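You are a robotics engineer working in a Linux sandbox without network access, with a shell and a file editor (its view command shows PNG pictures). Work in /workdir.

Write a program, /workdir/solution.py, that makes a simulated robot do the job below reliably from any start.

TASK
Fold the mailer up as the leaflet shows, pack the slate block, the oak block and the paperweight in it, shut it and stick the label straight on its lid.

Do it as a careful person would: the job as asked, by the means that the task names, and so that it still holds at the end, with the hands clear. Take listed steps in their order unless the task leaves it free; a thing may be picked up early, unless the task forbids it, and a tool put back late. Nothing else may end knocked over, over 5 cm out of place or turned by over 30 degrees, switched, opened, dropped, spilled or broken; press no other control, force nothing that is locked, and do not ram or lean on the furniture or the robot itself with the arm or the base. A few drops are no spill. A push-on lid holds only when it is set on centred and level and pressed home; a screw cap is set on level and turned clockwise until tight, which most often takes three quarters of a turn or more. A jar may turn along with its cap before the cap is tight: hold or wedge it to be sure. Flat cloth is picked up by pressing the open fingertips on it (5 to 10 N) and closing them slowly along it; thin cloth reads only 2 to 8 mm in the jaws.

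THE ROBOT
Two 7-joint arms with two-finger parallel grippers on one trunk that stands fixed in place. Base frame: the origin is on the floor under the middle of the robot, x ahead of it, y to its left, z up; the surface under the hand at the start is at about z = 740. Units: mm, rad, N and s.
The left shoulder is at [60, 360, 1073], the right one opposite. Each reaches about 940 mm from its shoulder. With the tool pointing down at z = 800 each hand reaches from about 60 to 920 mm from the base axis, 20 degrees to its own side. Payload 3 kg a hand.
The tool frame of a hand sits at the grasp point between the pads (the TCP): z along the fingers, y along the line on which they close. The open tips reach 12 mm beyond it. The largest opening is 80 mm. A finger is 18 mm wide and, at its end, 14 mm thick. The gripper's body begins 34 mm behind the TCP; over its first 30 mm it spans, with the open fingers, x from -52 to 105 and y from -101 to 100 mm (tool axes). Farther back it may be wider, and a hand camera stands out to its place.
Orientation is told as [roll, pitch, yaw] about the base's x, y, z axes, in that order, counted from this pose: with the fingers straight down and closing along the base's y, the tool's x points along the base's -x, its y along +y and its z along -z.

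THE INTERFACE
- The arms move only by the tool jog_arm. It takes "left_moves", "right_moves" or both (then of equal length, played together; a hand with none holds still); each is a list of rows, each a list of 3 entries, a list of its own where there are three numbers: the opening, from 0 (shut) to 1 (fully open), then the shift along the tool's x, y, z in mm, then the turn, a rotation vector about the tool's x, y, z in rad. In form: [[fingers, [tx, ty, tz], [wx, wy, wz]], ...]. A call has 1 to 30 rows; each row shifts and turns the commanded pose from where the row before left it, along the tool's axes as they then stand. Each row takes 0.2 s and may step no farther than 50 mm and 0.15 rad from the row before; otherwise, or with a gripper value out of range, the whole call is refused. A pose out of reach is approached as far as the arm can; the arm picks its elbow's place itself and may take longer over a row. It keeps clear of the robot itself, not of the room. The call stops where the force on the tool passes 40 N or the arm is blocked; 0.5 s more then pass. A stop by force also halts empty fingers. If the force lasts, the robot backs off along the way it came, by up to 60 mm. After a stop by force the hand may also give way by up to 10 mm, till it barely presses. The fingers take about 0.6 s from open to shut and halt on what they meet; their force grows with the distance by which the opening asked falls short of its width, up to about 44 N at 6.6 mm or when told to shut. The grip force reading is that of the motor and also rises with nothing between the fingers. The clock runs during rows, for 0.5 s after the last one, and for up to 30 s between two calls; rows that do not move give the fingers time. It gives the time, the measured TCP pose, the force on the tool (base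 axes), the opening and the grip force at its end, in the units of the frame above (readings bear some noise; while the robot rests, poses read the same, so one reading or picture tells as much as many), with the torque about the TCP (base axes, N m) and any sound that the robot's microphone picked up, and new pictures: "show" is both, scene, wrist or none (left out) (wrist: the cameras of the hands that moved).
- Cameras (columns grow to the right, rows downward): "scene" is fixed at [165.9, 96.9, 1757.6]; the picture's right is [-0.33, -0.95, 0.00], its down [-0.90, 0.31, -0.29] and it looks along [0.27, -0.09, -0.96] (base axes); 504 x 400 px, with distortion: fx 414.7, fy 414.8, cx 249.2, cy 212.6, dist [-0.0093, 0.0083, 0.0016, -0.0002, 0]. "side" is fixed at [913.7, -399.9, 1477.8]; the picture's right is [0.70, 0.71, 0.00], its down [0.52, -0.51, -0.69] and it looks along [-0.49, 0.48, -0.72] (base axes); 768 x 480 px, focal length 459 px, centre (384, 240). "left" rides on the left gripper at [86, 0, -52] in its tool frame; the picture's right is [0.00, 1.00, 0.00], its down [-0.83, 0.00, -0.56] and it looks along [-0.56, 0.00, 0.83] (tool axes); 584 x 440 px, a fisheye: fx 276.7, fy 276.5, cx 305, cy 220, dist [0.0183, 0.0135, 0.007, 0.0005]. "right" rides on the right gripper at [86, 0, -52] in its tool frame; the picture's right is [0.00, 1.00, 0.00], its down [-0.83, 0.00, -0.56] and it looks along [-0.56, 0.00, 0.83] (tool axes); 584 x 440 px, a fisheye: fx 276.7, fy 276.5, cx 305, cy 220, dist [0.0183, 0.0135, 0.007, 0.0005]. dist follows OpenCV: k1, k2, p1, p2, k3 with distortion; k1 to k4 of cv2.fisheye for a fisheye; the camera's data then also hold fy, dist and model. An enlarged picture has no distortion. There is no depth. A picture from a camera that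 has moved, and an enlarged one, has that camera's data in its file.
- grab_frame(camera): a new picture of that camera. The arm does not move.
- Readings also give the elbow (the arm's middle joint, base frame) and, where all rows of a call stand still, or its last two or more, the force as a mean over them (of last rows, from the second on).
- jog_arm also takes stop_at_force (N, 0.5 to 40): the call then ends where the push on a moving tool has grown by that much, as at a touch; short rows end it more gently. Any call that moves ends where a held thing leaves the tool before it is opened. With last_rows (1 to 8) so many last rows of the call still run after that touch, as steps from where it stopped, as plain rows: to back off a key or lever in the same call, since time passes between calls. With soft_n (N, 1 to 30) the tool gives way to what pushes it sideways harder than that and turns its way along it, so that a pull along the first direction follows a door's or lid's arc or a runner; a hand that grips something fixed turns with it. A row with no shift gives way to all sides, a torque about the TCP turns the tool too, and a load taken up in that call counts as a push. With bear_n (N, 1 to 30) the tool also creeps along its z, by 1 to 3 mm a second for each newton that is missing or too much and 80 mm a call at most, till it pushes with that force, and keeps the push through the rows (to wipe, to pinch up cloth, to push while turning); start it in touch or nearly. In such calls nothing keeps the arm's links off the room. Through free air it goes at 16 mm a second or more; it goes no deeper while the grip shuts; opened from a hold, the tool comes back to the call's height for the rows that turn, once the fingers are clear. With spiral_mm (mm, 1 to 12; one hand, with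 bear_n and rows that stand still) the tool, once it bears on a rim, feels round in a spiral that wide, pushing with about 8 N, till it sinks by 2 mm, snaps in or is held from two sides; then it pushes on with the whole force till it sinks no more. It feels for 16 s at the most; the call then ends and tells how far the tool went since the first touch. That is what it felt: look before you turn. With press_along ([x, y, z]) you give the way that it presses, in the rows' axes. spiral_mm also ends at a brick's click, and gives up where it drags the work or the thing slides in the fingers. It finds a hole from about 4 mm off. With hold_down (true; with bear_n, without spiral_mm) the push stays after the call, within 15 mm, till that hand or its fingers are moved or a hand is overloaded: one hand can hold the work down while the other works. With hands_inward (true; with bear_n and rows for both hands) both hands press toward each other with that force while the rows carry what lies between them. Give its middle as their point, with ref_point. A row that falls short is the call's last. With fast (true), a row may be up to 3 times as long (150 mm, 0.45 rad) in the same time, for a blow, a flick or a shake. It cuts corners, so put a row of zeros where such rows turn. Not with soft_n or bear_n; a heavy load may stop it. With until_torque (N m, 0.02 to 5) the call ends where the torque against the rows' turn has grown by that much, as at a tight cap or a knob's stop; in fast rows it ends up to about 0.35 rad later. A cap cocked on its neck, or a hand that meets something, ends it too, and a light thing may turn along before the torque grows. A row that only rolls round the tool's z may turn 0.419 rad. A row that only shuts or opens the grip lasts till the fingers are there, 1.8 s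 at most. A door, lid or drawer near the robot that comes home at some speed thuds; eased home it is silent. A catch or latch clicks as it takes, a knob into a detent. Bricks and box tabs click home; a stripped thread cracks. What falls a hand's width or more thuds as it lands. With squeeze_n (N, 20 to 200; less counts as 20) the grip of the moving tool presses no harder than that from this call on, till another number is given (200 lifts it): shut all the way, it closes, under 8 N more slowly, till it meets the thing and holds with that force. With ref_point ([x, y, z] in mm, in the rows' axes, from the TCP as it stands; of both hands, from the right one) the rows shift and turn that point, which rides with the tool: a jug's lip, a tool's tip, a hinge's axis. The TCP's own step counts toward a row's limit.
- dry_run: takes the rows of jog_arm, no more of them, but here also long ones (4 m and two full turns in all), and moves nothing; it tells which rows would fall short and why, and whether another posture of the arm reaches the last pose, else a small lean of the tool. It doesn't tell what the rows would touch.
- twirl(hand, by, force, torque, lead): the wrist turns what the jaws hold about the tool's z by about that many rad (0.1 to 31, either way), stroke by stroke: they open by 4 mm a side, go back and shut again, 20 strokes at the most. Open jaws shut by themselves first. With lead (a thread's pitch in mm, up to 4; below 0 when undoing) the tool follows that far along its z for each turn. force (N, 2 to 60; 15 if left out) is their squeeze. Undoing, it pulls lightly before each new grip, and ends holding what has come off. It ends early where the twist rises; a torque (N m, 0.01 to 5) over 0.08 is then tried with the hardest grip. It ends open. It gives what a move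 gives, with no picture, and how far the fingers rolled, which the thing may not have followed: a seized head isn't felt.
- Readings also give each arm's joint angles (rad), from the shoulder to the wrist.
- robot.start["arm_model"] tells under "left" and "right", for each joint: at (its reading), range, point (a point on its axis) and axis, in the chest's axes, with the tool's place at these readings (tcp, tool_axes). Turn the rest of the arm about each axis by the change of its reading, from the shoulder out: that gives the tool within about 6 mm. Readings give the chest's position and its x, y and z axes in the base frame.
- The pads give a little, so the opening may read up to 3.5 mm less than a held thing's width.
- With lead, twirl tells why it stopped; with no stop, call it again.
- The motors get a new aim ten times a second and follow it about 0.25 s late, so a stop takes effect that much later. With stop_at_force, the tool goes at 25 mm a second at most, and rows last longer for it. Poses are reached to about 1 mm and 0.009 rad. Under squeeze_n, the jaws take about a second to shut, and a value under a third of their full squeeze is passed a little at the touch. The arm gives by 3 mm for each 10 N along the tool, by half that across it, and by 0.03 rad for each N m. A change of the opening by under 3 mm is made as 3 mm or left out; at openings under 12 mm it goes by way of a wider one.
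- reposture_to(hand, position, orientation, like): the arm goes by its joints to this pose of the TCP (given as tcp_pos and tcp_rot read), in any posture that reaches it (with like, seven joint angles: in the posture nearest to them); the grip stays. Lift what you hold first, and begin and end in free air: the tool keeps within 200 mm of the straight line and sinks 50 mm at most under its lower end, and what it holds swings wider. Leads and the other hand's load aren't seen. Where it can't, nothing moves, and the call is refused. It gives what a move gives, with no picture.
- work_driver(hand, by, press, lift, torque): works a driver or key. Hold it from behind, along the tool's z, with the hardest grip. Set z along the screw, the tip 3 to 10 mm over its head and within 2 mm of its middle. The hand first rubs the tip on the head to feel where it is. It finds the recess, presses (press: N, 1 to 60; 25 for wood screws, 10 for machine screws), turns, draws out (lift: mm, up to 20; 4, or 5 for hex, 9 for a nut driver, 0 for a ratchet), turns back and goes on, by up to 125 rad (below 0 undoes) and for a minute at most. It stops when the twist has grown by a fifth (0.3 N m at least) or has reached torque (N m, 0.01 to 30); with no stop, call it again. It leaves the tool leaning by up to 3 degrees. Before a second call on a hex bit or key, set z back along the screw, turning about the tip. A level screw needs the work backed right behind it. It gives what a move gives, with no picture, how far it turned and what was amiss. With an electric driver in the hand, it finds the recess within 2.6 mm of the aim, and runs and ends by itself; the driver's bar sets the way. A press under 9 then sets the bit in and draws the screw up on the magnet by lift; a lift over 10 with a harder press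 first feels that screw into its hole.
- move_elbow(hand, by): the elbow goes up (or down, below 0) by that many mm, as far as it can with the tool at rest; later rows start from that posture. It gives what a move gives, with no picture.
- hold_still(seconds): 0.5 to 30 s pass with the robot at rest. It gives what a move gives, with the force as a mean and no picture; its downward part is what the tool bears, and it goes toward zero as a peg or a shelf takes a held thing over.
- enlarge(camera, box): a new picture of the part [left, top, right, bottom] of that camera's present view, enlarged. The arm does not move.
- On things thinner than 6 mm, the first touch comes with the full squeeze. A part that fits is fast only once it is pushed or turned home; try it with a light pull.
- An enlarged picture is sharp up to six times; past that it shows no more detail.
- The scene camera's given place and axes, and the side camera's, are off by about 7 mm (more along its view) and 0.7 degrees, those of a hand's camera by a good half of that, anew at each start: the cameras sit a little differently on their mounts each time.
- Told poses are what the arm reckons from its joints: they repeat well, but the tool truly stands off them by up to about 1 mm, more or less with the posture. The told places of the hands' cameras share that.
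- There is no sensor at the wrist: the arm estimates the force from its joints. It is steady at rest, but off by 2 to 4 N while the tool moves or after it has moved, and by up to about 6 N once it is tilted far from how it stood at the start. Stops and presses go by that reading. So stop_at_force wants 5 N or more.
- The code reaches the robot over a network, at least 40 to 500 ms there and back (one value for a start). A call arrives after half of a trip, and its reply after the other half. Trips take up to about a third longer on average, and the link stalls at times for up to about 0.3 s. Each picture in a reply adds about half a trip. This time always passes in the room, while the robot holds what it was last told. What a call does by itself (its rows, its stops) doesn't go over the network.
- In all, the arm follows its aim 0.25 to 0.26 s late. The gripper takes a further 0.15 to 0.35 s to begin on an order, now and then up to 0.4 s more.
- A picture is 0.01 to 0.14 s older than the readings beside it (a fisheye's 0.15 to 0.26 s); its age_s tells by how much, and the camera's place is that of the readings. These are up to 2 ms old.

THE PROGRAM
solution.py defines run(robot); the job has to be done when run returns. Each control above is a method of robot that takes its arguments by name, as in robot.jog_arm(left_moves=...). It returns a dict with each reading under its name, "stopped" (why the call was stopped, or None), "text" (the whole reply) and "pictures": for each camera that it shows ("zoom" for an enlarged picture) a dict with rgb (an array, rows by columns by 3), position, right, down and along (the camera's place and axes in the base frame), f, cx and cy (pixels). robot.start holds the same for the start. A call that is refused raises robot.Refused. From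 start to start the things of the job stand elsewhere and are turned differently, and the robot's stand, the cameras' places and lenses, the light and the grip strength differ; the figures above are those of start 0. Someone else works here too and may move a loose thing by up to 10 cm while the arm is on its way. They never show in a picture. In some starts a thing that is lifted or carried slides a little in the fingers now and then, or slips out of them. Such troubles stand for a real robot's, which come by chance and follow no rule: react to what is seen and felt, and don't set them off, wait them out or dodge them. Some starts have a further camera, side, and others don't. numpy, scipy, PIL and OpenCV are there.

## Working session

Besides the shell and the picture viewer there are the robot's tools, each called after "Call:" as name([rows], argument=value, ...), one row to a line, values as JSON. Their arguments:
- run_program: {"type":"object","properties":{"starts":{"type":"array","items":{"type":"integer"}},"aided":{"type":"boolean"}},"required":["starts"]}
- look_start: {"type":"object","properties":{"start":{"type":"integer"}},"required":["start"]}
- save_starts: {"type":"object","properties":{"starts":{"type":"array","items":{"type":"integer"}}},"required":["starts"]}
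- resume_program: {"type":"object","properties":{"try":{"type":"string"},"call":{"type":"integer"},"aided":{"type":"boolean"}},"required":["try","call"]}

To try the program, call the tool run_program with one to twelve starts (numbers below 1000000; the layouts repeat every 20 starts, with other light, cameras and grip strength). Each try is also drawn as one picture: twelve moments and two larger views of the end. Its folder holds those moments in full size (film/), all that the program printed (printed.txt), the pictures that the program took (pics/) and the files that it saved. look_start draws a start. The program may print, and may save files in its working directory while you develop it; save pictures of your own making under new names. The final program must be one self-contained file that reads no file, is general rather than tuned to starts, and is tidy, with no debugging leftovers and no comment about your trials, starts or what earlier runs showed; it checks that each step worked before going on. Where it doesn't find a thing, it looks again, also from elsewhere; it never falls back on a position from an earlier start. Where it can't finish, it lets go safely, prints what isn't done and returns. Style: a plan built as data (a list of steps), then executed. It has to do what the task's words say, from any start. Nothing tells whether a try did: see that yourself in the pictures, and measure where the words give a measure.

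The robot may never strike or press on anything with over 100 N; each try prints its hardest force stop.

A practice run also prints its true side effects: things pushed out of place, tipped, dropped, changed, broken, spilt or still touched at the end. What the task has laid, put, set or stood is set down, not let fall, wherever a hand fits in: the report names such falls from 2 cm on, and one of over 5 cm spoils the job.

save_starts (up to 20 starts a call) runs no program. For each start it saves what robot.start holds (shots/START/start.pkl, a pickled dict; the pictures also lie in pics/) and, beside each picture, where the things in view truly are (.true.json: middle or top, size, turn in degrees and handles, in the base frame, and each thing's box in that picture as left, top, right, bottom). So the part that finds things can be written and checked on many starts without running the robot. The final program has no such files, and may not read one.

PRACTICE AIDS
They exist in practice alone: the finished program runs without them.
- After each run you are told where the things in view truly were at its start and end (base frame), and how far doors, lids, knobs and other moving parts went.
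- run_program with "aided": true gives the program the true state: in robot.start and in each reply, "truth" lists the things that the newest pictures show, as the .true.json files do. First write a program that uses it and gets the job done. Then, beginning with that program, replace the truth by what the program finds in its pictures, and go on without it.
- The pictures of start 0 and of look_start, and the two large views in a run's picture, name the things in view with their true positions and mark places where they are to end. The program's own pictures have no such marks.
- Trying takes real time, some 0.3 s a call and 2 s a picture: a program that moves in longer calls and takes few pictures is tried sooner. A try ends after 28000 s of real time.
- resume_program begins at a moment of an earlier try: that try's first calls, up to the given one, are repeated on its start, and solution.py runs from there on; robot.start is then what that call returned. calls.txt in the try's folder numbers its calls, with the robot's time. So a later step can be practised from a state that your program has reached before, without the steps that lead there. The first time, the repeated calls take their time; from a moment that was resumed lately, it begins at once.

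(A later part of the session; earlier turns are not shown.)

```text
truly, at the start (base frame, mm): mailer middle [375.0, 118.0, 741.0], turned -120.0 degrees; slate block middle [679.0, -91.0, 748.0], turned 163.0 degrees; mailer inside top [378.0, 116.0, 743.0], turned -120.0 degrees; oak block middle [614.0, -231.0, 748.0], turned -137.0 degrees; paperweight middle [527.0, -216.0, 749.0], turned 97.0 degrees; label middle [612.0, 353.0, 815.0], turned -58.0 degrees; mailer left back ear middle [503.0, 174.0, 741.0], turned to 0.0 degrees (shut 90.0, open 0.0); mailer left wall top middle [456.0, 260.0, 741.0], turned to -0.0 degrees (shut 90.0, open 0.0); mailer left inner wall middle [474.0, 291.0, 741.0], turned to -0.0 degrees (shut 90.0, open 0.0); mailer left outer wall middle [438.0, 228.0, 741.0], turned to -0.0 degrees (shut 90.0, open 0.0); mailer left lid wing middle [574.0, 127.0, 741.0], turned to 0.0 degrees (shut 90.0, open 0.0); label feeder middle [646.0, 375.0, 777.0], turned -58.0 degrees; mailer right lid wing middle [468.0, -58.0, 741.0], turned to 0.0 degrees (shut 90.0, open 0.0); mailer left front ear middle [358.0, 257.0, 741.0], turned to -0.0 degrees (shut 90.0, open 0.0); mailer back wall middle [449.0, 75.0, 741.0], turned to -0.0 degrees (shut 90.0, open 0.0); mailer tuck flap middle [590.0, -6.0, 741.0], turned to -0.0 degrees (shut 90.0, open 0.0)
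truly, at the end (base frame, mm): mailer middle [456.0, 35.0, 741.0], turned -87.0 degrees; slate block middle [449.0, 86.0, 751.0], turned -177.0 degrees; mailer inside top [460.0, 35.0, 743.0], turned -87.0 degrees; oak block middle [450.0, 46.0, 751.0], turned -177.0 degrees; paperweight middle [453.0, -3.0, 752.0], turned 3.0 degrees; label middle [453.0, 19.0, 808.0], turned -87.0 degrees; polishing cloth middle [385.0, -504.0, 861.0], its own corners [[286.0, -397.0, 861.0], [275.0, -591.0, 861.0], [472.0, -604.0, 862.0], [483.0, -410.0, 862.0]], 100% lying open; silver polish tin lid middle [555.0, -500.0, 879.0], turned -90.0 degrees; silver polish tin middle [555.0, -500.0, 870.0], turned -90.0 degrees; mailer left wall top middle [452.0, 125.0, 808.0], turned to 93.3 degrees (shut 90.0, open 0.0); mailer left outer wall middle [451.0, 128.0, 775.0], turned to 89.6 degrees (shut 90.0, open 0.0); mailer left lid wing middle [454.0, 117.0, 782.0], turned to 88.7 degrees (shut 90.0, open 0.0); mailer right wall top middle [460.0, -55.0, 808.0], turned to 93.1 degrees (shut 90.0, open 0.0); mailer left front ear middle [422.0, 123.0, 774.0], turned to 89.5 degrees (shut 90.0, open 0.0); mailer left inner wall middle [452.0, 121.0, 775.0], turned to 86.4 degrees (shut 90.0, open 0.0); mailer left back ear middle [480.0, 126.0, 773.0], turned to 89.5 degrees (shut 90.0, open 0.0)
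truly, parts that move: mailer left back ear turns from 90 (shut) to 0 (open) degrees: 0 at the start, -1.1 to 160.4 on the way, 89.5 at the end; mailer left wall top turns from 90 (shut) to 0 (open) degrees: -0 at the start, -0.2 to 99 on the way, 93.3 at the end; mailer left inner wall turns from 90 (shut) to 0 (open) degrees: -0 at the start, -0.1 to 109.5 on the way, 86.4 at the end; mailer left outer wall turns from 90 (shut) to 0 (open) degrees: -0 at the start, -1.2 to 90.5 on the way, 89.6 at the end; mailer left lid wing turns from 90 (shut) to 0 (open) degrees: 0 at the start, -1.3 to 92.8 on the way, 88.7 at the end; mailer right lid wing turns from 90 (shut) to 0 (open) degrees: 0 at the start, -8.1 to 90.4 on the way, 88.1 at the end; mailer left front ear turns from 90 (shut) to 0 (open) degrees: -0 at the start, -11.2 to 160.3 on the way, 89.5 at the end; mailer back wall turns from 90 (shut) to 0 (open) degrees: -0 at the start, -0.2 to 91.1 on the way, 91.1 at the end

start 316: the program ran to its end; ended at 1388 s after 729 calls; force stops 0; side effects: none; picture: runs/120_start316/film.png
truly, at the start (base frame, mm): mailer middle [525.0, 28.0, 741.0], turned -2.0 degrees; slate block middle [704.0, -99.0, 748.0], turned -112.0 degrees; mailer inside top [525.0, 32.0, 743.0], turned -2.0 degrees; oak block middle [647.0, -202.0, 748.0], turned -29.0 degrees; paperweight middle [492.0, -184.0, 749.0], turned -17.0 degrees; label middle [697.0, 447.0, 815.0], turned -111.0 degrees; mailer left lid wing middle [424.0, 200.0, 741.0], turned to 0.0 degrees (shut 90.0, open 0.0); mailer tuck flap middle [534.0, 276.0, 741.0], turned to -0.0 degrees (shut 90.0, open 0.0); mailer lid middle [531.0, 196.0, 741.0], turned to -0.0 degrees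 (shut 90.0, open 0.0); mailer left back ear middle [415.0, 116.0, 741.0], turned to 0.0 degrees (shut 90.0, open 0.0); mailer back wall middle [528.0, 113.0, 741.0], turned to -0.0 degrees (shut 90.0, open 0.0); mailer right front ear middle [635.0, -59.0, 741.0], turned to -0.0 degrees (shut 90.0, open 0.0); mailer right lid wing middle [638.0, 192.0, 741.0], turned to 0.0 degrees (shut 90.0, open 0.0); silver polish tin lid middle [605.0, -500.0, 879.0], turned -90.0 degrees; silver polish tin middle [605.0, -500.0, 870.0], turned -90.0 degrees; mailer front wall middle [522.0, -57.0, 741.0], turned to 0.0 degrees (shut 90.0, open 0.0)
truly, at the end (base frame, mm): mailer middle [527.0, 72.0, 741.0], turned -87.0 degrees; slate block middle [519.0, 125.0, 751.0], turned -178.0 degrees; mailer inside top [531.0, 72.0, 743.0], turned -87.0 degrees; oak block middle [521.0, 85.0, 751.0], turned 3.0 degrees; paperweight middle [524.0, 37.0, 752.0], turned 3.0 degrees; label middle [525.0, 56.0, 808.0], turned -88.0 degrees; polishing cloth middle [435.0, -504.0, 861.0], its own corners [[336.0, -397.0, 861.0], [325.0, -591.0, 861.0], [522.0, -604.0, 862.0], [533.0, -410.0, 862.0]], 100% lying open; mailer left wall top middle [524.0, 162.0, 808.0], turned to 93.0 degrees (shut 90.0, open 0.0); silver polish tin lid middle [605.0, -500.0, 879.0], turned -90.0 degrees; silver polish tin middle [605.0, -500.0, 870.0], turned -90.0 degrees; mailer left front ear middle [494.0, 161.0, 774.0], turned to 89.5 degrees (shut 90.0, open 0.0); mailer left outer wall middle [523.0, 166.0, 775.0], turned to 89.6 degrees (shut 90.0, open 0.0); mailer left lid wing middle [526.0, 155.0, 782.0], turned to 88.8 degrees (shut 90.0, open 0.0); mailer left inner wall middle [524.0, 159.0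, 776.0], turned to 86.7 degrees (shut 90.0, open 0.0); mailer left back ear middle [552.0, 163.0, 773.0], turned to 89.5 degrees (shut 90.0, open 0.0); mailer lid middle [528.0, 72.0, 806.0], turned to 91.5 degrees (shut 90.0, open 0.0)
truly, parts that move: mailer left lid wing turns from 90 (shut) to 0 (open) degrees: 0 at the start, -1.3 to 88.9 on the way, 88.8 at the end; mailer tuck flap turns from 90 (shut) to 0 (open) degrees: -0 at the start, -0.8 to 114 on the way, 88.1 at the end; mailer lid turns from 90 (shut) to 0 (open) degrees: -0 at the start, -5.6 to 91.5 on the way, 91.5 at the end; mailer left back ear turns from 90 (shut) to 0 (open) degrees: 0 at the start, -4.3 to 161.3 on the way, 89.5 at the end; mailer back wall turns from 90 (shut) to 0 (open) degrees: -0 at the start, -0.2 to 91.1 on the way, 91 at the end; mailer right front ear turns from 90 (shut) to 0 (open) degrees: -0 at the start, -13.6 to 158.9 on the way, 89.5 at the end; mailer right lid wing turns from 90 (shut) to 0 (open) degrees: 0 at the start, -5.7 to 92.2 on the way, 88.1 at the end; mailer front wall turns from 90 (shut) to 0 (open) degrees: 0 at the start, 0 to 141.5 on the way, 89.3 at the end

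start 317: the program ran to its end; ended at 1679 s after 738 calls; force stops 1, the hardest at 40 N; side effects: none; picture: runs/120_start317/film.png
truly, at the start (base frame, mm): mailer middle [535.0, 118.0, 741.0], turned -71.0 degrees; slate block middle [431.0, -171.0, 748.0], turned -37.0 degrees; mailer inside top [539.0, 119.0, 743.0], turned -71.0 degrees; oak block middle [605.0, -191.0, 748.0], turned -127.0 degrees; paperweight middle [765.0, -137.0, 749.0], turned 159.0 degrees; label middle [544.0, 394.0, 815.0], turned -82.0 degrees; mailer right inner wall middle [599.0, -71.0, 741.0], turned to -0.0 degrees (shut 90.0, open 0.0); mailer right wall top middle [587.0, -37.0, 741.0], turned to -0.0 degrees (shut 90.0, open 0.0); mailer right front ear middle [492.0, -15.0, 741.0], turned to -0.0 degrees (shut 90.0, open 0.0); mailer right outer wall middle [575.0, -2.0, 741.0], turned to -0.0 degrees (shut 90.0, open 0.0); label feeder middle [584.0, 400.0, 777.0], turned -82.0 degrees; silver polish tin lid middle [605.0, -500.0, 879.0], turned -90.0 degrees; silver polish tin middle [605.0, -500.0, 870.0], turned -90.0 degrees; mailer right back ear middle [650.0, 38.0, 741.0], turned to 0.0 degrees (shut 90.0, open 0.0); mailer left lid wing middle [660.0, 273.0, 741.0], turned to 0.0 degrees (shut 90.0, open 0.0); mailer left back ear middle [578.0, 251.0, 741.0], turned to 0.0 degrees (shut 90.0, open 0.0)
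truly, at the end (base frame, mm): mailer middle [443.0, 29.0, 741.0], turned -89.0 degrees; slate block middle [439.0, 82.0, 751.0], turned 0.0 degrees; mailer inside top [447.0, 29.0, 743.0], turned -89.0 degrees; oak block middle [441.0, 42.0, 751.0], turned 1.0 degrees; paperweight middle [442.0, -7.0, 752.0], turned -178.0 degrees; label middle [444.0, 13.0, 808.0], turned -89.0 degrees; polishing cloth middle [435.0, -504.0, 861.0], its own corners [[336.0, -397.0, 861.0], [325.0, -591.0, 861.0], [522.0, -604.0, 862.0], [533.0, -410.0, 862.0]], 100% lying open; mailer left wall top middle [442.0, 119.0, 808.0], turned to 91.1 degrees (shut 90.0, open 0.0); silver polish tin lid middle [605.0, -500.0, 879.0], turned -90.0 degrees; silver polish tin middle [605.0, -500.0, 870.0], turned -90.0 degrees; label feeder middle [584.0, 400.0, 777.0], turned -82.0 degrees; mailer right wall top middle [444.0, -61.0, 809.0], turned to 89.7 degrees (shut 90.0, open 0.0); mailer left outer wall middle [442.0, 123.0, 775.0], turned to 89.6 degrees (shut 90.0, open 0.0); mailer left lid wing middle [444.0, 112.0, 782.0], turned to 88.3 degrees (shut 90.0, open 0.0); mailer left inner wall middle [442.0, 116.0, 776.0], turned to 89.0 degrees (shut 90.0, open 0.0); mailer left front ear middle [413.0, 119.0, 774.0], turned to 89.5 degrees (shut 90.0, open 0.0)
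truly, parts that move: mailer right inner wall turns from 90 (shut) to 0 (open) degrees: -0 at the start, -0 to 111.9 on the way, 90.7 at the end; mailer right wall top turns from 90 (shut) to 0 (open) degrees: -0 at the start, -0.6 to 95 on the way, 89.7 at the end; mailer right front ear turns from 90 (shut) to 0 (open) degrees: -0 at the start, -6 to 158.8 on the way, 89.5 at the end; mailer right outer wall turns from 90 (shut) to 0 (open) degrees: -0 at the start, -0 to 90.4 on the way, 89.6 at the end; mailer right back ear turns from 90 (shut) to 0 (open) degrees: 0 at the start, -6.4 to 147.3 on the way, 89.5 at the end; mailer left lid wing turns from 90 (shut) to 0 (open) degrees: 0 at the start, -1.3 to 90.2 on the way, 88.3 at the end; mailer left back ear turns from 90 (shut) to 0 (open) degrees: 0 at the start, -1 to 161.4 on the way, 89.5 at the end; mailer left inner wall turns from 90 (shut) to 0 (open) degrees: -0 at the start, -0 to 109.4 on the way, 89 at the end

start 318: the program ran to its end; ended at 1473 s after 701 calls; force stops 0; side effects: none; picture: runs/120_start318/film.png
truly, at the start (base frame, mm): mailer middle [523.0, 149.0, 741.0], turned -88.0 degrees; slate block middle [814.0, -150.0, 748.0], turned -90.0 degrees; mailer inside top [527.0, 149.0, 743.0], turned -88.0 degrees; oak block middle [659.0, -68.0, 748.0], turned -178.0 degrees; paperweight middle [729.0, -253.0, 749.0], turned -1.0 degrees; label middle [647.0, 379.0, 815.0], turned -83.0 degrees; mailer left outer wall middle [518.0, 275.0, 741.0], turned to -0.0 degrees (shut 90.0, open 0.0); mailer left front ear middle [435.0, 258.0, 741.0], turned to -0.0 degrees (shut 90.0, open 0.0); mailer left wall top middle [517.0, 312.0, 741.0],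 turned to -0.0 degrees (shut 90.0, open 0.0); mailer right inner wall middle [531.0, -51.0, 741.0], turned to -0.0 degrees (shut 90.0, open 0.0); mailer front wall middle [438.0, 145.0, 741.0], turned to 0.0 degrees (shut 90.0, open 0.0); mailer left back ear middle [602.0, 264.0, 741.0], turned to 0.0 degrees (shut 90.0, open 0.0); mailer left inner wall middle [516.0, 348.0, 741.0], turned to -0.0 degrees (shut 90.0, open 0.0); mailer right wall top middle [529.0, -15.0, 741.0], turned to -0.0 degrees (shut 90.0, open 0.0); mailer back wall middle [608.0, 152.0, 741.0], turned to -0.0 degrees (shut 90.0, open 0.0); polishing cloth middle [535.0, -455.0, 861.0], its own corners [[436.0, -347.0, 861.0], [425.0, -541.0, 861.0], [622.0, -554.0, 862.0], [633.0, -360.0, 862.0]], 100% lying open
truly, at the end (base frame, mm): mailer middle [499.0, 88.0, 741.0], turned -74.0 degrees; slate block middle [480.0, 137.0, 751.0], turned 16.0 degrees; mailer inside top [503.0, 89.0, 743.0], turned -74.0 degrees; paperweight middle [503.0, 51.0, 752.0], turned 16.0 degrees; label middle [501.0, 74.0, 808.0], turned -74.0 degrees; polishing cloth middle [535.0, -455.0, 861.0], its own corners [[436.0, -347.0, 861.0], [425.0, -541.0, 861.0], [622.0, -554.0, 862.0], [633.0, -360.0, 862.0]], 100% lying open; mailer left wall top middle [474.0, 175.0, 808.0], turned to 92.2 degrees (shut 90.0, open 0.0); mailer left lid wing middle [478.0, 169.0, 782.0], turned to 88.1 degrees (shut 90.0, open 0.0); mailer left outer wall middle [473.0, 178.0, 775.0], turned to 89.6 degrees (shut 90.0, open 0.0); mailer left inner wall middle [475.0, 172.0, 776.0], turned to 88.2 degrees (shut 90.0, open 0.0); mailer left front ear middle [446.0, 167.0, 774.0], turned to 89.5 degrees (shut 90.0, open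 0.0); mailer left back ear middle [502.0, 183.0, 773.0], turned to 89.5 degrees (shut 90.0, open 0.0); mailer lid middle [499.0, 88.0, 807.0], turned to 91.5 degrees (shut 90.0, open 0.0); silver polish tin lid middle [705.0, -450.0, 879.0], turned -90.0 degrees; silver polish tin middle [705.0, -450.0, 870.0], turned -90.0 degrees; mailer tuck flap middle [452.0, 75.0, 774.0], turned to 88.1 degrees (shut 90.0, open 0.0)
truly, parts that move: mailer left outer wall turns from 90 (shut) to 0 (open) degrees: -0 at the start, -0.7 to 90.5 on the way, 89.6 at the end; mailer left front ear turns from 90 (shut) to 0 (open) degrees: -0 at the start, -10.5 to 161.6 on the way, 89.5 at the end; mailer left wall top turns from 90 (shut) to 0 (open) degrees: -0 at the start, -0.7 to 99 on the way, 92.2 at the end; mailer right inner wall turns from 90 (shut) to 0 (open) degrees: -0 at the start, -0 to 110.2 on the way, 88 at the end; mailer front wall turns from 90 (shut) to 0 (open) degrees: 0 at the start, 0 to 140.1 on the way, 89.4 at the end; mailer left back ear turns from 90 (shut) to 0 (open) degrees: 0 at the start, -6.7 to 161.2 on the way, 89.5 at the end; mailer left inner wall turns from 90 (shut) to 0 (open) degrees: -0 at the start, -0 to 110.3 on the way, 88.2 at the end; mailer right wall top turns from 90 (shut) to 0 (open) degrees: -0 at the start, -0 to 95 on the way, 92.4 at the end

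start 319: the program ran to its end; ended at 1336 s after 668 calls; force stops 0; side effects: none; picture: runs/120_start319/film.png
truly, at the start (base frame, mm): mailer middle [381.0, 53.0, 741.0], turned -71.0 degrees; slate block middle [643.0, -136.0, 748.0], turned 156.0 degrees; mailer inside top [385.0, 54.0, 743.0], turned -71.0 degrees; oak block middle [552.0, -152.0, 748.0], turned -166.0 degrees; paperweight middle [321.0, -218.0, 749.0], turned -45.0 degrees; label middle [545.0, 410.0, 815.0], turned -78.0 degrees; lamp plug middle [690.0, -460.0, 932.0], turned 0.0 degrees; mailer left lid wing middle [506.0, 207.0, 741.0], turned to 0.0 degrees (shut 90.0, open 0.0); silver polish tin lid middle [555.0, -500.0, 879.0], turned -90.0 degrees; mailer left back ear middle [424.0, 186.0, 741.0], turned to 0.0 degrees (shut 90.0, open 0.0); label feeder middle [584.0, 418.0, 777.0], turned -78.0 degrees; silver polish tin middle [555.0, -500.0, 870.0], turned -90.0 degrees; mailer lid middle [540.0, 106.0, 741.0], turned to -0.0 degrees (shut 90.0, open 0.0); mailer tuck flap middle [616.0, 132.0, 741.0], turned to -0.0 degrees (shut 90.0, open 0.0); mailer left wall top middle [329.0, 208.0, 741.0], turned to -0.0 degrees (shut 90.0, open 0.0); mailer left outer wall middle [340.0, 173.0, 741.0], turned to -0.0 degrees (shut 90.0, open 0.0)
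truly, at the end (base frame, mm): mailer middle [469.0, 36.0, 741.0], turned -88.0 degrees; slate block middle [464.0, 87.0, 751.0], turned -178.0 degrees; mailer inside top [473.0, 36.0, 743.0], turned -88.0 degrees; oak block middle [465.0, 47.0, 751.0], turned -178.0 degrees; paperweight middle [465.0, 0.0, 752.0], turned -178.0 degrees; label middle [466.0, 19.0, 808.0], turned -89.0 degrees; polishing cloth middle [385.0, -504.0, 861.0], its own corners [[286.0, -397.0, 861.0], [275.0, -591.0, 861.0], [472.0, -604.0, 862.0], [483.0, -410.0, 862.0]], 100% lying open; silver polish tin lid middle [555.0, -500.0, 879.0], turned -90.0 degrees; silver polish tin middle [555.0, -500.0, 870.0], turned -90.0 degrees; mailer left wall top middle [467.0, 126.0, 808.0], turned to 92.6 degrees (shut 90.0, open 0.0); label feeder middle [584.0, 418.0, 777.0], turned -78.0 degrees; lamp plug middle [690.0, -460.0, 932.0], turned 0.0 degrees; mailer left outer wall middle [467.0, 130.0, 775.0], turned to 89.6 degrees (shut 90.0, open 0.0); mailer left lid wing middle [469.0, 119.0, 782.0], turned to 88.1 degrees (shut 90.0, open 0.0); mailer left front ear middle [437.0, 125.0, 774.0], turned to 89.5 degrees (shut 90.0, open 0.0); mailer right wall top middle [472.0, -54.0, 808.0], turned to 92.4 degrees (shut 90.0, open 0.0)
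truly, parts that move: mailer left lid wing turns from 90 (shut) to 0 (open) degrees: 0 at the start, -1.3 to 93.1 on the way, 88.1 at the end; mailer left back ear turns from 90 (shut) to 0 (open) degrees: 0 at the start, -1.3 to 160.6 on the way, 89.5 at the end; mailer lid turns from 90 (shut) to 0 (open) degrees: -0 at the start, -5 to 91.5 on the way, 91.5 at the end; mailer tuck flap turns from 90 (shut) to 0 (open) degrees: -0 at the start, -0.3 to 113.1 on the way, 88.1 at the end; mailer left wall top turns from 90 (shut) to 0 (open) degrees: -0 at the start, -0 to 99.1 on the way, 92.6 at the end; mailer left outer wall turns from 90 (shut) to 0 (open) degrees: -0 at the start, -0.6 to 90.5 on the way, 89.6 at the end; mailer left inner wall turns from 90 (shut) to 0 (open) degrees: -0 at the start, -0 to 110.2 on the way, 87.6 at the end; mailer right inner wall turns from 90 (shut) to 0 (open) degrees: -0 at the start, -0 to 110.8 on the way, 88 at the end

start 326: the program ran to its end; ended at 1321 s after 683 calls; force stops 0; side effects: none; picture: runs/120_start326/film.png
truly, at the start (base frame, mm): mailer middle [562.0, 141.0, 741.0], turned -55.0 degrees; slate block middle [675.0, -179.0, 748.0], turned -86.0 degrees; mailer inside top [565.0, 143.0, 743.0], turned -55.0 degrees; oak block middle [785.0, -316.0, 748.0], turned -102.0 degrees; paperweight middle [612.0, -241.0, 749.0], turned -172.0 degrees; label middle [742.0, 436.0, 815.0], turned -100.0 degrees; mailer left outer wall middle [489.0, 245.0, 741.0], turned to -0.0 degrees (shut 90.0, open 0.0); silver polish tin lid middle [655.0, -500.0, 879.0], turned -90.0 degrees; mailer left wall top middle [468.0, 275.0, 741.0], turned to -0.0 degrees (shut 90.0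, open 0.0); mailer left back ear middle [565.0, 281.0, 741.0], turned to 0.0 degrees (shut 90.0, open 0.0); silver polish tin middle [655.0, -500.0, 870.0], turned -90.0 degrees; mailer left front ear middle [429.0, 185.0, 741.0], turned to -0.0 degrees (shut 90.0, open 0.0); polishing cloth middle [485.0, -504.0, 861.0], its own corners [[386.0, -397.0, 861.0], [375.0, -591.0, 861.0], [572.0, -604.0, 862.0], [583.0, -410.0, 862.0]], 100% lying open; mailer left inner wall middle [447.0, 304.0, 741.0], turned to -0.0 degrees (shut 90.0, open 0.0); mailer back wall middle [631.0, 190.0, 741.0], turned to -0.0 degrees (shut 90.0, open 0.0); mailer front wall middle [492.0, 92.0, 741.0], turned to 0.0 degrees (shut 90.0, open 0.0)
truly, at the end (base frame, mm): mailer middle [475.0, 34.0, 741.0], turned -103.0 degrees; slate block middle [481.0, 85.0, 751.0], turned -13.0 degrees; oak block middle [473.0, 46.0, 751.0], turned -13.0 degrees; paperweight middle [463.0, 0.0, 752.0], turned 166.0 degrees; label middle [469.0, 19.0, 808.0], turned -103.0 degrees; polishing cloth middle [485.0, -504.0, 861.0], its own corners [[386.0, -397.0, 861.0], [375.0, -591.0, 861.0], [572.0, -604.0, 862.0], [583.0, -410.0, 862.0]], 100% lying open; mailer left wall top middle [496.0, 122.0, 808.0], turned to 92.5 degrees (shut 90.0, open 0.0); mailer right wall top middle [455.0, -54.0, 808.0], turned to 92.0 degrees (shut 90.0, open 0.0); mailer left front ear middle [467.0, 128.0, 774.0], turned to 89.5 degrees (shut 90.0, open 0.0); mailer left outer wall middle [496.0, 125.0, 775.0], turned to 89.6 degrees (shut 90.0, open 0.0); mailer left lid wing middle [496.0, 114.0, 782.0], turned to 89.0 degrees (shut 90.0, open 0.0); mailer left inner wall middle [495.0, 118.0, 776.0], turned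 to 87.0 degrees (shut 90.0, open 0.0); silver polish tin lid middle [655.0, -500.0, 879.0], turned -90.0 degrees; silver polish tin middle [655.0, -500.0, 870.0], turned -90.0 degrees; mailer left back ear middle [523.0, 115.0, 773.0], turned to 89.5 degrees (shut 90.0, open 0.0); mailer right outer wall middle [454.0, -58.0, 775.0], turned to 89.6 degrees (shut 90.0, open 0.0)
truly, parts that move: mailer left outer wall turns from 90 (shut) to 0 (open) degrees: -0 at the start, -0.4 to 90.5 on the way, 89.6 at the end; mailer left wall top turns from 90 (shut) to 0 (open) degrees: -0 at the start, -0 to 99.1 on the way, 92.5 at the end; mailer left back ear turns from 90 (shut) to 0 (open) degrees: 0 at the start, -1.2 to 161 on the way, 89.5 at the end; mailer left front ear turns from 90 (shut) to 0 (open) degrees: -0 at the start, -10.5 to 160.9 on the way, 89.5 at the end; mailer left inner wall turns from 90 (shut) to 0 (open) degrees: -0 at the start, -0 to 109.3 on the way, 87 at the end; mailer back wall turns from 90 (shut) to 0 (open) degrees: -0 at the start, -0.2 to 91.2 on the way, 91.1 at the end; mailer front wall turns from 90 (shut) to 0 (open) degrees: 0 at the start, 0 to 140.1 on the way, 89.3 at the end; mailer left lid wing turns from 90 (shut) to 0 (open) degrees: 0 at the start, -7.9 to 89.7 on the way, 89 at the end

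start 327: the program ran to its end; ended at 1589 s after 759 calls; force stops 1, the hardest at 40 N; side effects: none; picture: runs/120_start327/film.png
truly, at the start (base frame, mm): mailer middle [611.0, 207.0, 742.0], turned -100.0 degrees; slate block middle [701.0, -182.0, 748.0], turned -124.0 degrees; mailer inside top [615.0, 207.0, 743.0], turned -100.0 degrees; oak block middle [681.0, -299.0, 748.0], turned -125.0 degrees; paperweight middle [767.0, -47.0, 749.0], turned -128.0 degrees; label middle [755.0, 388.0, 815.0], turned -102.0 degrees; mailer front wall middle [527.0, 222.0, 742.0], turned to 0.0 degrees (shut 90.0, open 0.0); mailer left front ear middle [548.0, 333.0, 742.0], turned to -0.0 degrees (shut 90.0, open 0.0); mailer right inner wall middle [576.0, 11.0, 742.0], turned to 0.0 degrees (shut 90.0, open 0.0); mailer left outer wall middle [633.0, 332.0, 742.0], turned to -0.0 degrees (shut 90.0, open 0.0); mailer right front ear middle [509.0, 111.0, 742.0], turned to -0.0 degrees (shut 90.0, open 0.0); mailer back wall middle [695.0, 193.0, 742.0], turned to -0.0 degrees (shut 90.0, open 0.0); mailer left wall top middle [639.0, 369.0, 742.0], turned to 0.0 degrees (shut 90.0, open 0.0); mailer right wall top middle [583.0, 46.0, 742.0], turned to 0.0 degrees (shut 90.0, open 0.0); mailer right outer wall middle [589.0, 82.0, 742.0], turned to -0.0 degrees (shut 90.0, open 0.0); mailer left back ear middle [713.0, 304.0, 742.0], turned to 0.0 degrees (shut 90.0, open 0.0)
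truly, at the end (base frame, mm): mailer middle [569.0, 33.0, 741.0], turned -86.0 degrees; slate block middle [559.0, 84.0, 751.0], turned 4.0 degrees; mailer inside top [573.0, 33.0, 743.0], turned -86.0 degrees; paperweight middle [566.0, -3.0, 752.0], turned -175.0 degrees; label middle [567.0, 16.0, 808.0], turned -86.0 degrees; polishing cloth middle [585.0, -505.0, 861.0], its own corners [[486.0, -397.0, 861.0], [475.0, -591.0, 861.0], [672.0, -604.0, 862.0], [683.0, -410.0, 862.0]], 100% lying open; mailer left wall top middle [562.0, 123.0, 808.0], turned to 92.7 degrees (shut 90.0, open 0.0); mailer left front ear middle [533.0, 120.0, 774.0], turned to 89.5 degrees (shut 90.0, open 0.0); mailer left outer wall middle [562.0, 126.0, 775.0], turned to 89.6 degrees (shut 90.0, open 0.0); mailer left lid wing middle [565.0, 115.0, 782.0], turned to 88.1 degrees (shut 90.0, open 0.0); mailer right wall top middle [576.0, -57.0, 808.0], turned to 93.4 degrees (shut 90.0, open 0.0); mailer left inner wall middle [562.0, 119.0, 776.0], turned to 87.7 degrees (shut 90.0, open 0.0); mailer left back ear middle [590.0, 125.0, 773.0], turned to 89.5 degrees (shut 90.0, open 0.0); mailer right front ear middle [547.0, -59.0, 774.0], turned to 89.5 degrees (shut 90.0, open 0.0); mailer right outer wall middle [576.0, -61.0, 775.0], turned to 89.6 degrees (shut 90.0, open 0.0); mailer right lid wing middle [577.0, -50.0, 782.0], turned to 88.1 degrees (shut 90.0, open 0.0)
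truly, parts that move: mailer front wall turns from 90 (shut) to 0 (open) degrees: 0 at the start, 0 to 140.2 on the way, 89.3 at the end; mailer left front ear turns from 90 (shut) to 0 (open) degrees: -0 at the start, -10.7 to 161.4 on the way, 89.5 at the end; mailer right inner wall turns from 90 (shut) to 0 (open) degrees: 0 at the start, 0 to 110 on the way, 87 at the end; mailer left outer wall turns from 90 (shut) to 0 (open) degrees: -0 at the start, -1 to 90.5 on the way, 89.6 at the end; mailer right front ear turns from 90 (shut) to 0 (open) degrees: -0 at the start, -10.7 to 157.6 on the way, 89.5 at the end; mailer back wall turns from 90 (shut) to 0 (open) degrees: -0 at the start, -0.2 to 91.1 on the way, 91 at the end; mailer left wall top turns from 90 (shut) to 0 (open) degrees: 0 at the start, -0.7 to 99.1 on the way, 92.7 at the end; mailer right wall top turns from 90 (shut) to 0 (open) degrees: 0 at the start, 0 to 95 on the way, 93.4 at the end

start 328: the program ran to its end; ended at 1300 s after 685 calls; force stops 0; side effects: none; picture: runs/120_start328/film.png
truly, at the start (base frame, mm): mailer middle [555.0, 78.0, 741.0], turned -90.0 degrees; slate block middle [777.0, -94.0, 748.0], turned -9.0 degrees; mailer inside top [559.0, 78.0, 743.0], turned -90.0 degrees; oak block middle [777.0, -162.0, 748.0], turned 4.0 degrees; paperweight middle [607.0, -241.0, 749.0], turned -11.0 degrees; label middle [692.0, 383.0, 815.0], turned -107.0 degrees; silver polish tin lid middle [655.0, -500.0, 879.0], turned -90.0 degrees; lamp plug middle [790.0, -460.0, 932.0], turned 0.0 degrees; silver polish tin middle [655.0, -500.0, 870.0], turned -90.0 degrees; polishing cloth middle [485.0, -504.0, 861.0], its own corners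 [[386.0, -397.0, 861.0], [375.0, -591.0, 861.0], [572.0, -604.0, 862.0], [583.0, -410.0, 862.0]], 100% lying open; mailer left front ear middle [473.0, 191.0, 741.0], turned to -0.0 degrees (shut 90.0, open 0.0); mailer left outer wall middle [556.0, 205.0, 741.0], turned to -0.0 degrees (shut 90.0, open 0.0); mailer left wall top middle [556.0, 242.0, 741.0], turned to -0.0 degrees (shut 90.0, open 0.0); mailer left inner wall middle [557.0, 278.0, 741.0], turned to -0.0 degrees (shut 90.0, open 0.0); mailer right inner wall middle [554.0, -122.0, 741.0], turned to -0.0 degrees (shut 90.0, open 0.0); mailer front wall middle [471.0, 78.0, 741.0], turned to 0.0 degrees (shut 90.0, open 0.0)
truly, at the end (base frame, mm): mailer middle [474.0, 34.0, 741.0], turned -87.0 degrees; slate block middle [467.0, 86.0, 751.0], turned 2.0 degrees; mailer inside top [478.0, 34.0, 743.0], turned -87.0 degrees; oak block middle [467.0, 46.0, 751.0], turned 2.0 degrees; paperweight middle [469.0, -2.0, 752.0], turned 3.0 degrees; label middle [472.0, 19.0, 808.0], turned -88.0 degrees; polishing cloth middle [485.0, -504.0, 861.0], its own corners [[386.0, -397.0, 861.0], [375.0, -591.0, 861.0], [572.0, -604.0, 862.0], [583.0, -410.0, 862.0]], 100% lying open; mailer left wall top middle [470.0, 124.0, 808.0], turned to 93.3 degrees (shut 90.0, open 0.0); mailer left outer wall middle [470.0, 127.0, 775.0], turned to 89.6 degrees (shut 90.0, open 0.0); mailer right wall top middle [478.0, -56.0, 808.0], turned to 93.3 degrees (shut 90.0, open 0.0); mailer left lid wing middle [472.0, 116.0, 782.0], turned to 88.4 degrees (shut 90.0, open 0.0); mailer left front ear middle [441.0, 123.0, 774.0], turned to 89.5 degrees (shut 90.0, open 0.0); mailer left inner wall middle [470.0, 120.0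, 775.0], turned to 86.8 degrees (shut 90.0, open 0.0); mailer left back ear middle [498.0, 125.0, 773.0], turned to 89.5 degrees (shut 90.0, open 0.0); silver polish tin lid middle [655.0, -500.0, 879.0], turned -90.0 degrees; silver polish tin middle [655.0, -500.0, 870.0], turned -90.0 degrees
truly, parts that move: mailer left front ear turns from 90 (shut) to 0 (open) degrees: -0 at the start, -9.6 to 161.4 on the way, 89.5 at the end; mailer left outer wall turns from 90 (shut) to 0 (open) degrees: -0 at the start, -0.9 to 90.5 on the way, 89.6 at the end; mailer left wall top turns from 90 (shut) to 0 (open) degrees: -0 at the start, -0.6 to 99.1 on the way, 93.3 at the end; mailer left inner wall turns from 90 (shut) to 0 (open) degrees: -0 at the start, -0 to 109.4 on the way, 86.8 at the end; mailer right inner wall turns from 90 (shut) to 0 (open) degrees: -0 at the start, -0 to 110 on the way, 87.1 at the end; mailer front wall turns from 90 (shut) to 0 (open) degrees: 0 at the start, 0 to 139.6 on the way, 89.3 at the end; mailer right wall top turns from 90 (shut) to 0 (open) degrees: -0 at the start, -0 to 95 on the way, 93.3 at the end; mailer right outer wall turns from 90 (shut) to 0 (open) degrees: -0 at the start, -0 to 90.7 on the way, 89.6 at the end

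start 329: the program ran to its end; ended at 585 s after 285 calls; force stops 1, the hardest at 40 N; side effects: none; picture: runs/120_start329/film.png
truly, at the start (base frame, mm): mailer middle [356.0, 194.0, 741.0], turned -97.0 degrees; slate block middle [605.0, -1.0, 748.0], turned -135.0 degrees; mailer inside top [360.0, 193.0, 743.0], turned -97.0 degrees; oak block middle [422.0, -135.0, 748.0], turned 94.0 degrees; paperweight middle [514.0, -164.0, 749.0], turned 42.0 degrees; label middle [448.0, 459.0, 815.0], turned -52.0 degrees; mailer left back ear middle [453.0, 295.0, 741.0], turned to 0.0 degrees (shut 90.0, open 0.0); mailer left wall top middle [377.0, 356.0, 741.0], turned to -0.0 degrees (shut 90.0, open 0.0); mailer left outer wall middle [372.0, 320.0, 741.0], turned to -0.0 degrees (shut 90.0, open 0.0); mailer left inner wall middle [381.0, 392.0, 741.0], turned to -0.0 degrees (shut 90.0, open 0.0); label feeder middle [480.0, 484.0, 777.0], turned -52.0 degrees; mailer left lid wing middle [536.0, 278.0, 741.0], turned to 0.0 degrees (shut 90.0, open 0.0); mailer left front ear middle [288.0, 316.0, 741.0], turned to -0.0 degrees (shut 90.0, open 0.0); mailer back wall middle [441.0, 183.0, 741.0], turned to -0.0 degrees (shut 90.0, open 0.0); mailer lid middle [523.0, 172.0, 741.0], turned to -0.0 degrees (shut 90.0, open 0.0); mailer front wall middle [272.0, 204.0, 741.0], turned to 0.0 degrees (shut 90.0, open 0.0)
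truly, at the end (base frame, mm): mailer middle [363.0, 91.0, 742.0], turned -91.0 degrees; slate block middle [686.0, 499.0, 748.0], turned 180.0 degrees; mailer inside top [367.0, 91.0, 743.0], turned -91.0 degrees; oak block middle [559.0, 299.0, 748.0], turned 90.0 degrees; paperweight middle [514.0, -164.0, 749.0], turned 42.0 degrees; label middle [448.0, 459.0, 815.0], turned -52.0 degrees; silver polish tin lid middle [505.0, -400.0, 879.0], turned -90.0 degrees; silver polish tin middle [505.0, -400.0, 870.0], turned -90.0 degrees; mailer left lid wing middle [438.0, 196.0, 856.0], turned to 0.0 degrees (shut 90.0, open 0.0); polishing cloth middle [335.0, -404.0, 861.0], its own corners [[236.0, -297.0, 861.0], [225.0, -491.0, 861.0], [422.0, -504.0, 862.0], [433.0, -310.0, 862.0]], 100% lying open; mailer tuck flap middle [448.0, 89.0, 935.0], turned to 1.4 degrees (shut 90.0, open 0.0); mailer lid middle [436.0, 90.0, 857.0], turned to 1.4 degrees (shut 90.0, open 0.0); mailer left back ear middle [423.0, 203.0, 773.0], turned to -1.1 degrees (shut 90.0, open 0.0); mailer left inner wall middle [367.0, 291.0, 742.0], turned to 0.6 degrees (shut 90.0, open 0.0); mailer left wall top middle [367.0, 255.0, 742.0], turned to -0.6 degrees (shut 90.0, open 0.0); mailer left front ear middle [310.0, 205.0, 773.0], turned to -0.8 degrees (shut 90.0, open 0.0)
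truly, parts that move: mailer left back ear turns from 90 (shut) to 0 (open) degrees: 0 at the start, -4.4 to 0.1 on the way, -1.1 at the end; mailer left wall top turns from 90 (shut) to 0 (open) degrees: -0 at the start, -0.6 to 0.3 on the way, -0.6 at the end; mailer left outer wall turns from 90 (shut) to 0 (open) degrees: -0 at the start, -0 to 2.3 on the way, 0 at the end; mailer left inner wall turns from 90 (shut) to 0 (open) degrees: -0 at the start, -0.1 to 0.8 on the way, 0.6 at the end; mailer left lid wing turns from 90 (shut) to 0 (open) degrees: 0 at the start, 0 to 0.1 on the way, 0 at the end; mailer left front ear turns from 90 (shut) to 0 (open) degrees: -0 at the start, -11.7 to -0 on the way, -0.8 at the end; mailer back wall turns from 90 (shut) to 0 (open) degrees: -0 at the start, -0.2 to 79.1 on the way, 79 at the end; mailer lid turns from 90 (shut) to 0 (open) degrees: -0 at the start, -0 to 12 on the way, 1.4 at the end
Stopped: found no safe way to fold the right ears in. Not done: fold the right ears in, raise the right side, roll the right side in, fold the left ears in, raise the left side, roll the left side in, pack the slate block, pack the oak block, pack the paperweight, crease the tuck, crease the lid, crease the left wing, crease the right wing, put the wings in, shut the lid, lay the label on, press the label down
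```

```bash
cd /workdir && cmp solution.py old/solution_v13.py && echo same && ls runs | tail -15 && ls runs/120_start318 runs/120_start318/film && wc -l solution.py && cat runs/120_start329/printed.txt
```

```text
same
117_start308
118_start308
119_start308
120_start312
120_start313
120_start314
120_start315
120_start316
120_start317
120_start318
120_start319
120_start326
120_start327
120_start328
120_start329
runs/120_start318:
calls.txt
film
film.png
pics
printed.txt
solution.py

runs/120_start318/film:
00_0s.png
01_83s.png
02_131s.png
03_246s.png
04_455s.png
05_625s.png
06_719s.png
07_888s.png
08_1116s.png
09_1276s.png
10_1351s.png
11_1473s.png
2231 solution.py
Stopped: found no safe way to fold the right ears in. Not done: fold the right ears in, raise the right side, roll the right side in, fold the left ears in, raise the left side, roll the left side in, pack the slate block, pack the oak block, pack the paperweight, crease the tuck, crease the lid, crease the left wing, crease the right wing, put the wings in, shut the lid, lay the label on, press the label down
```

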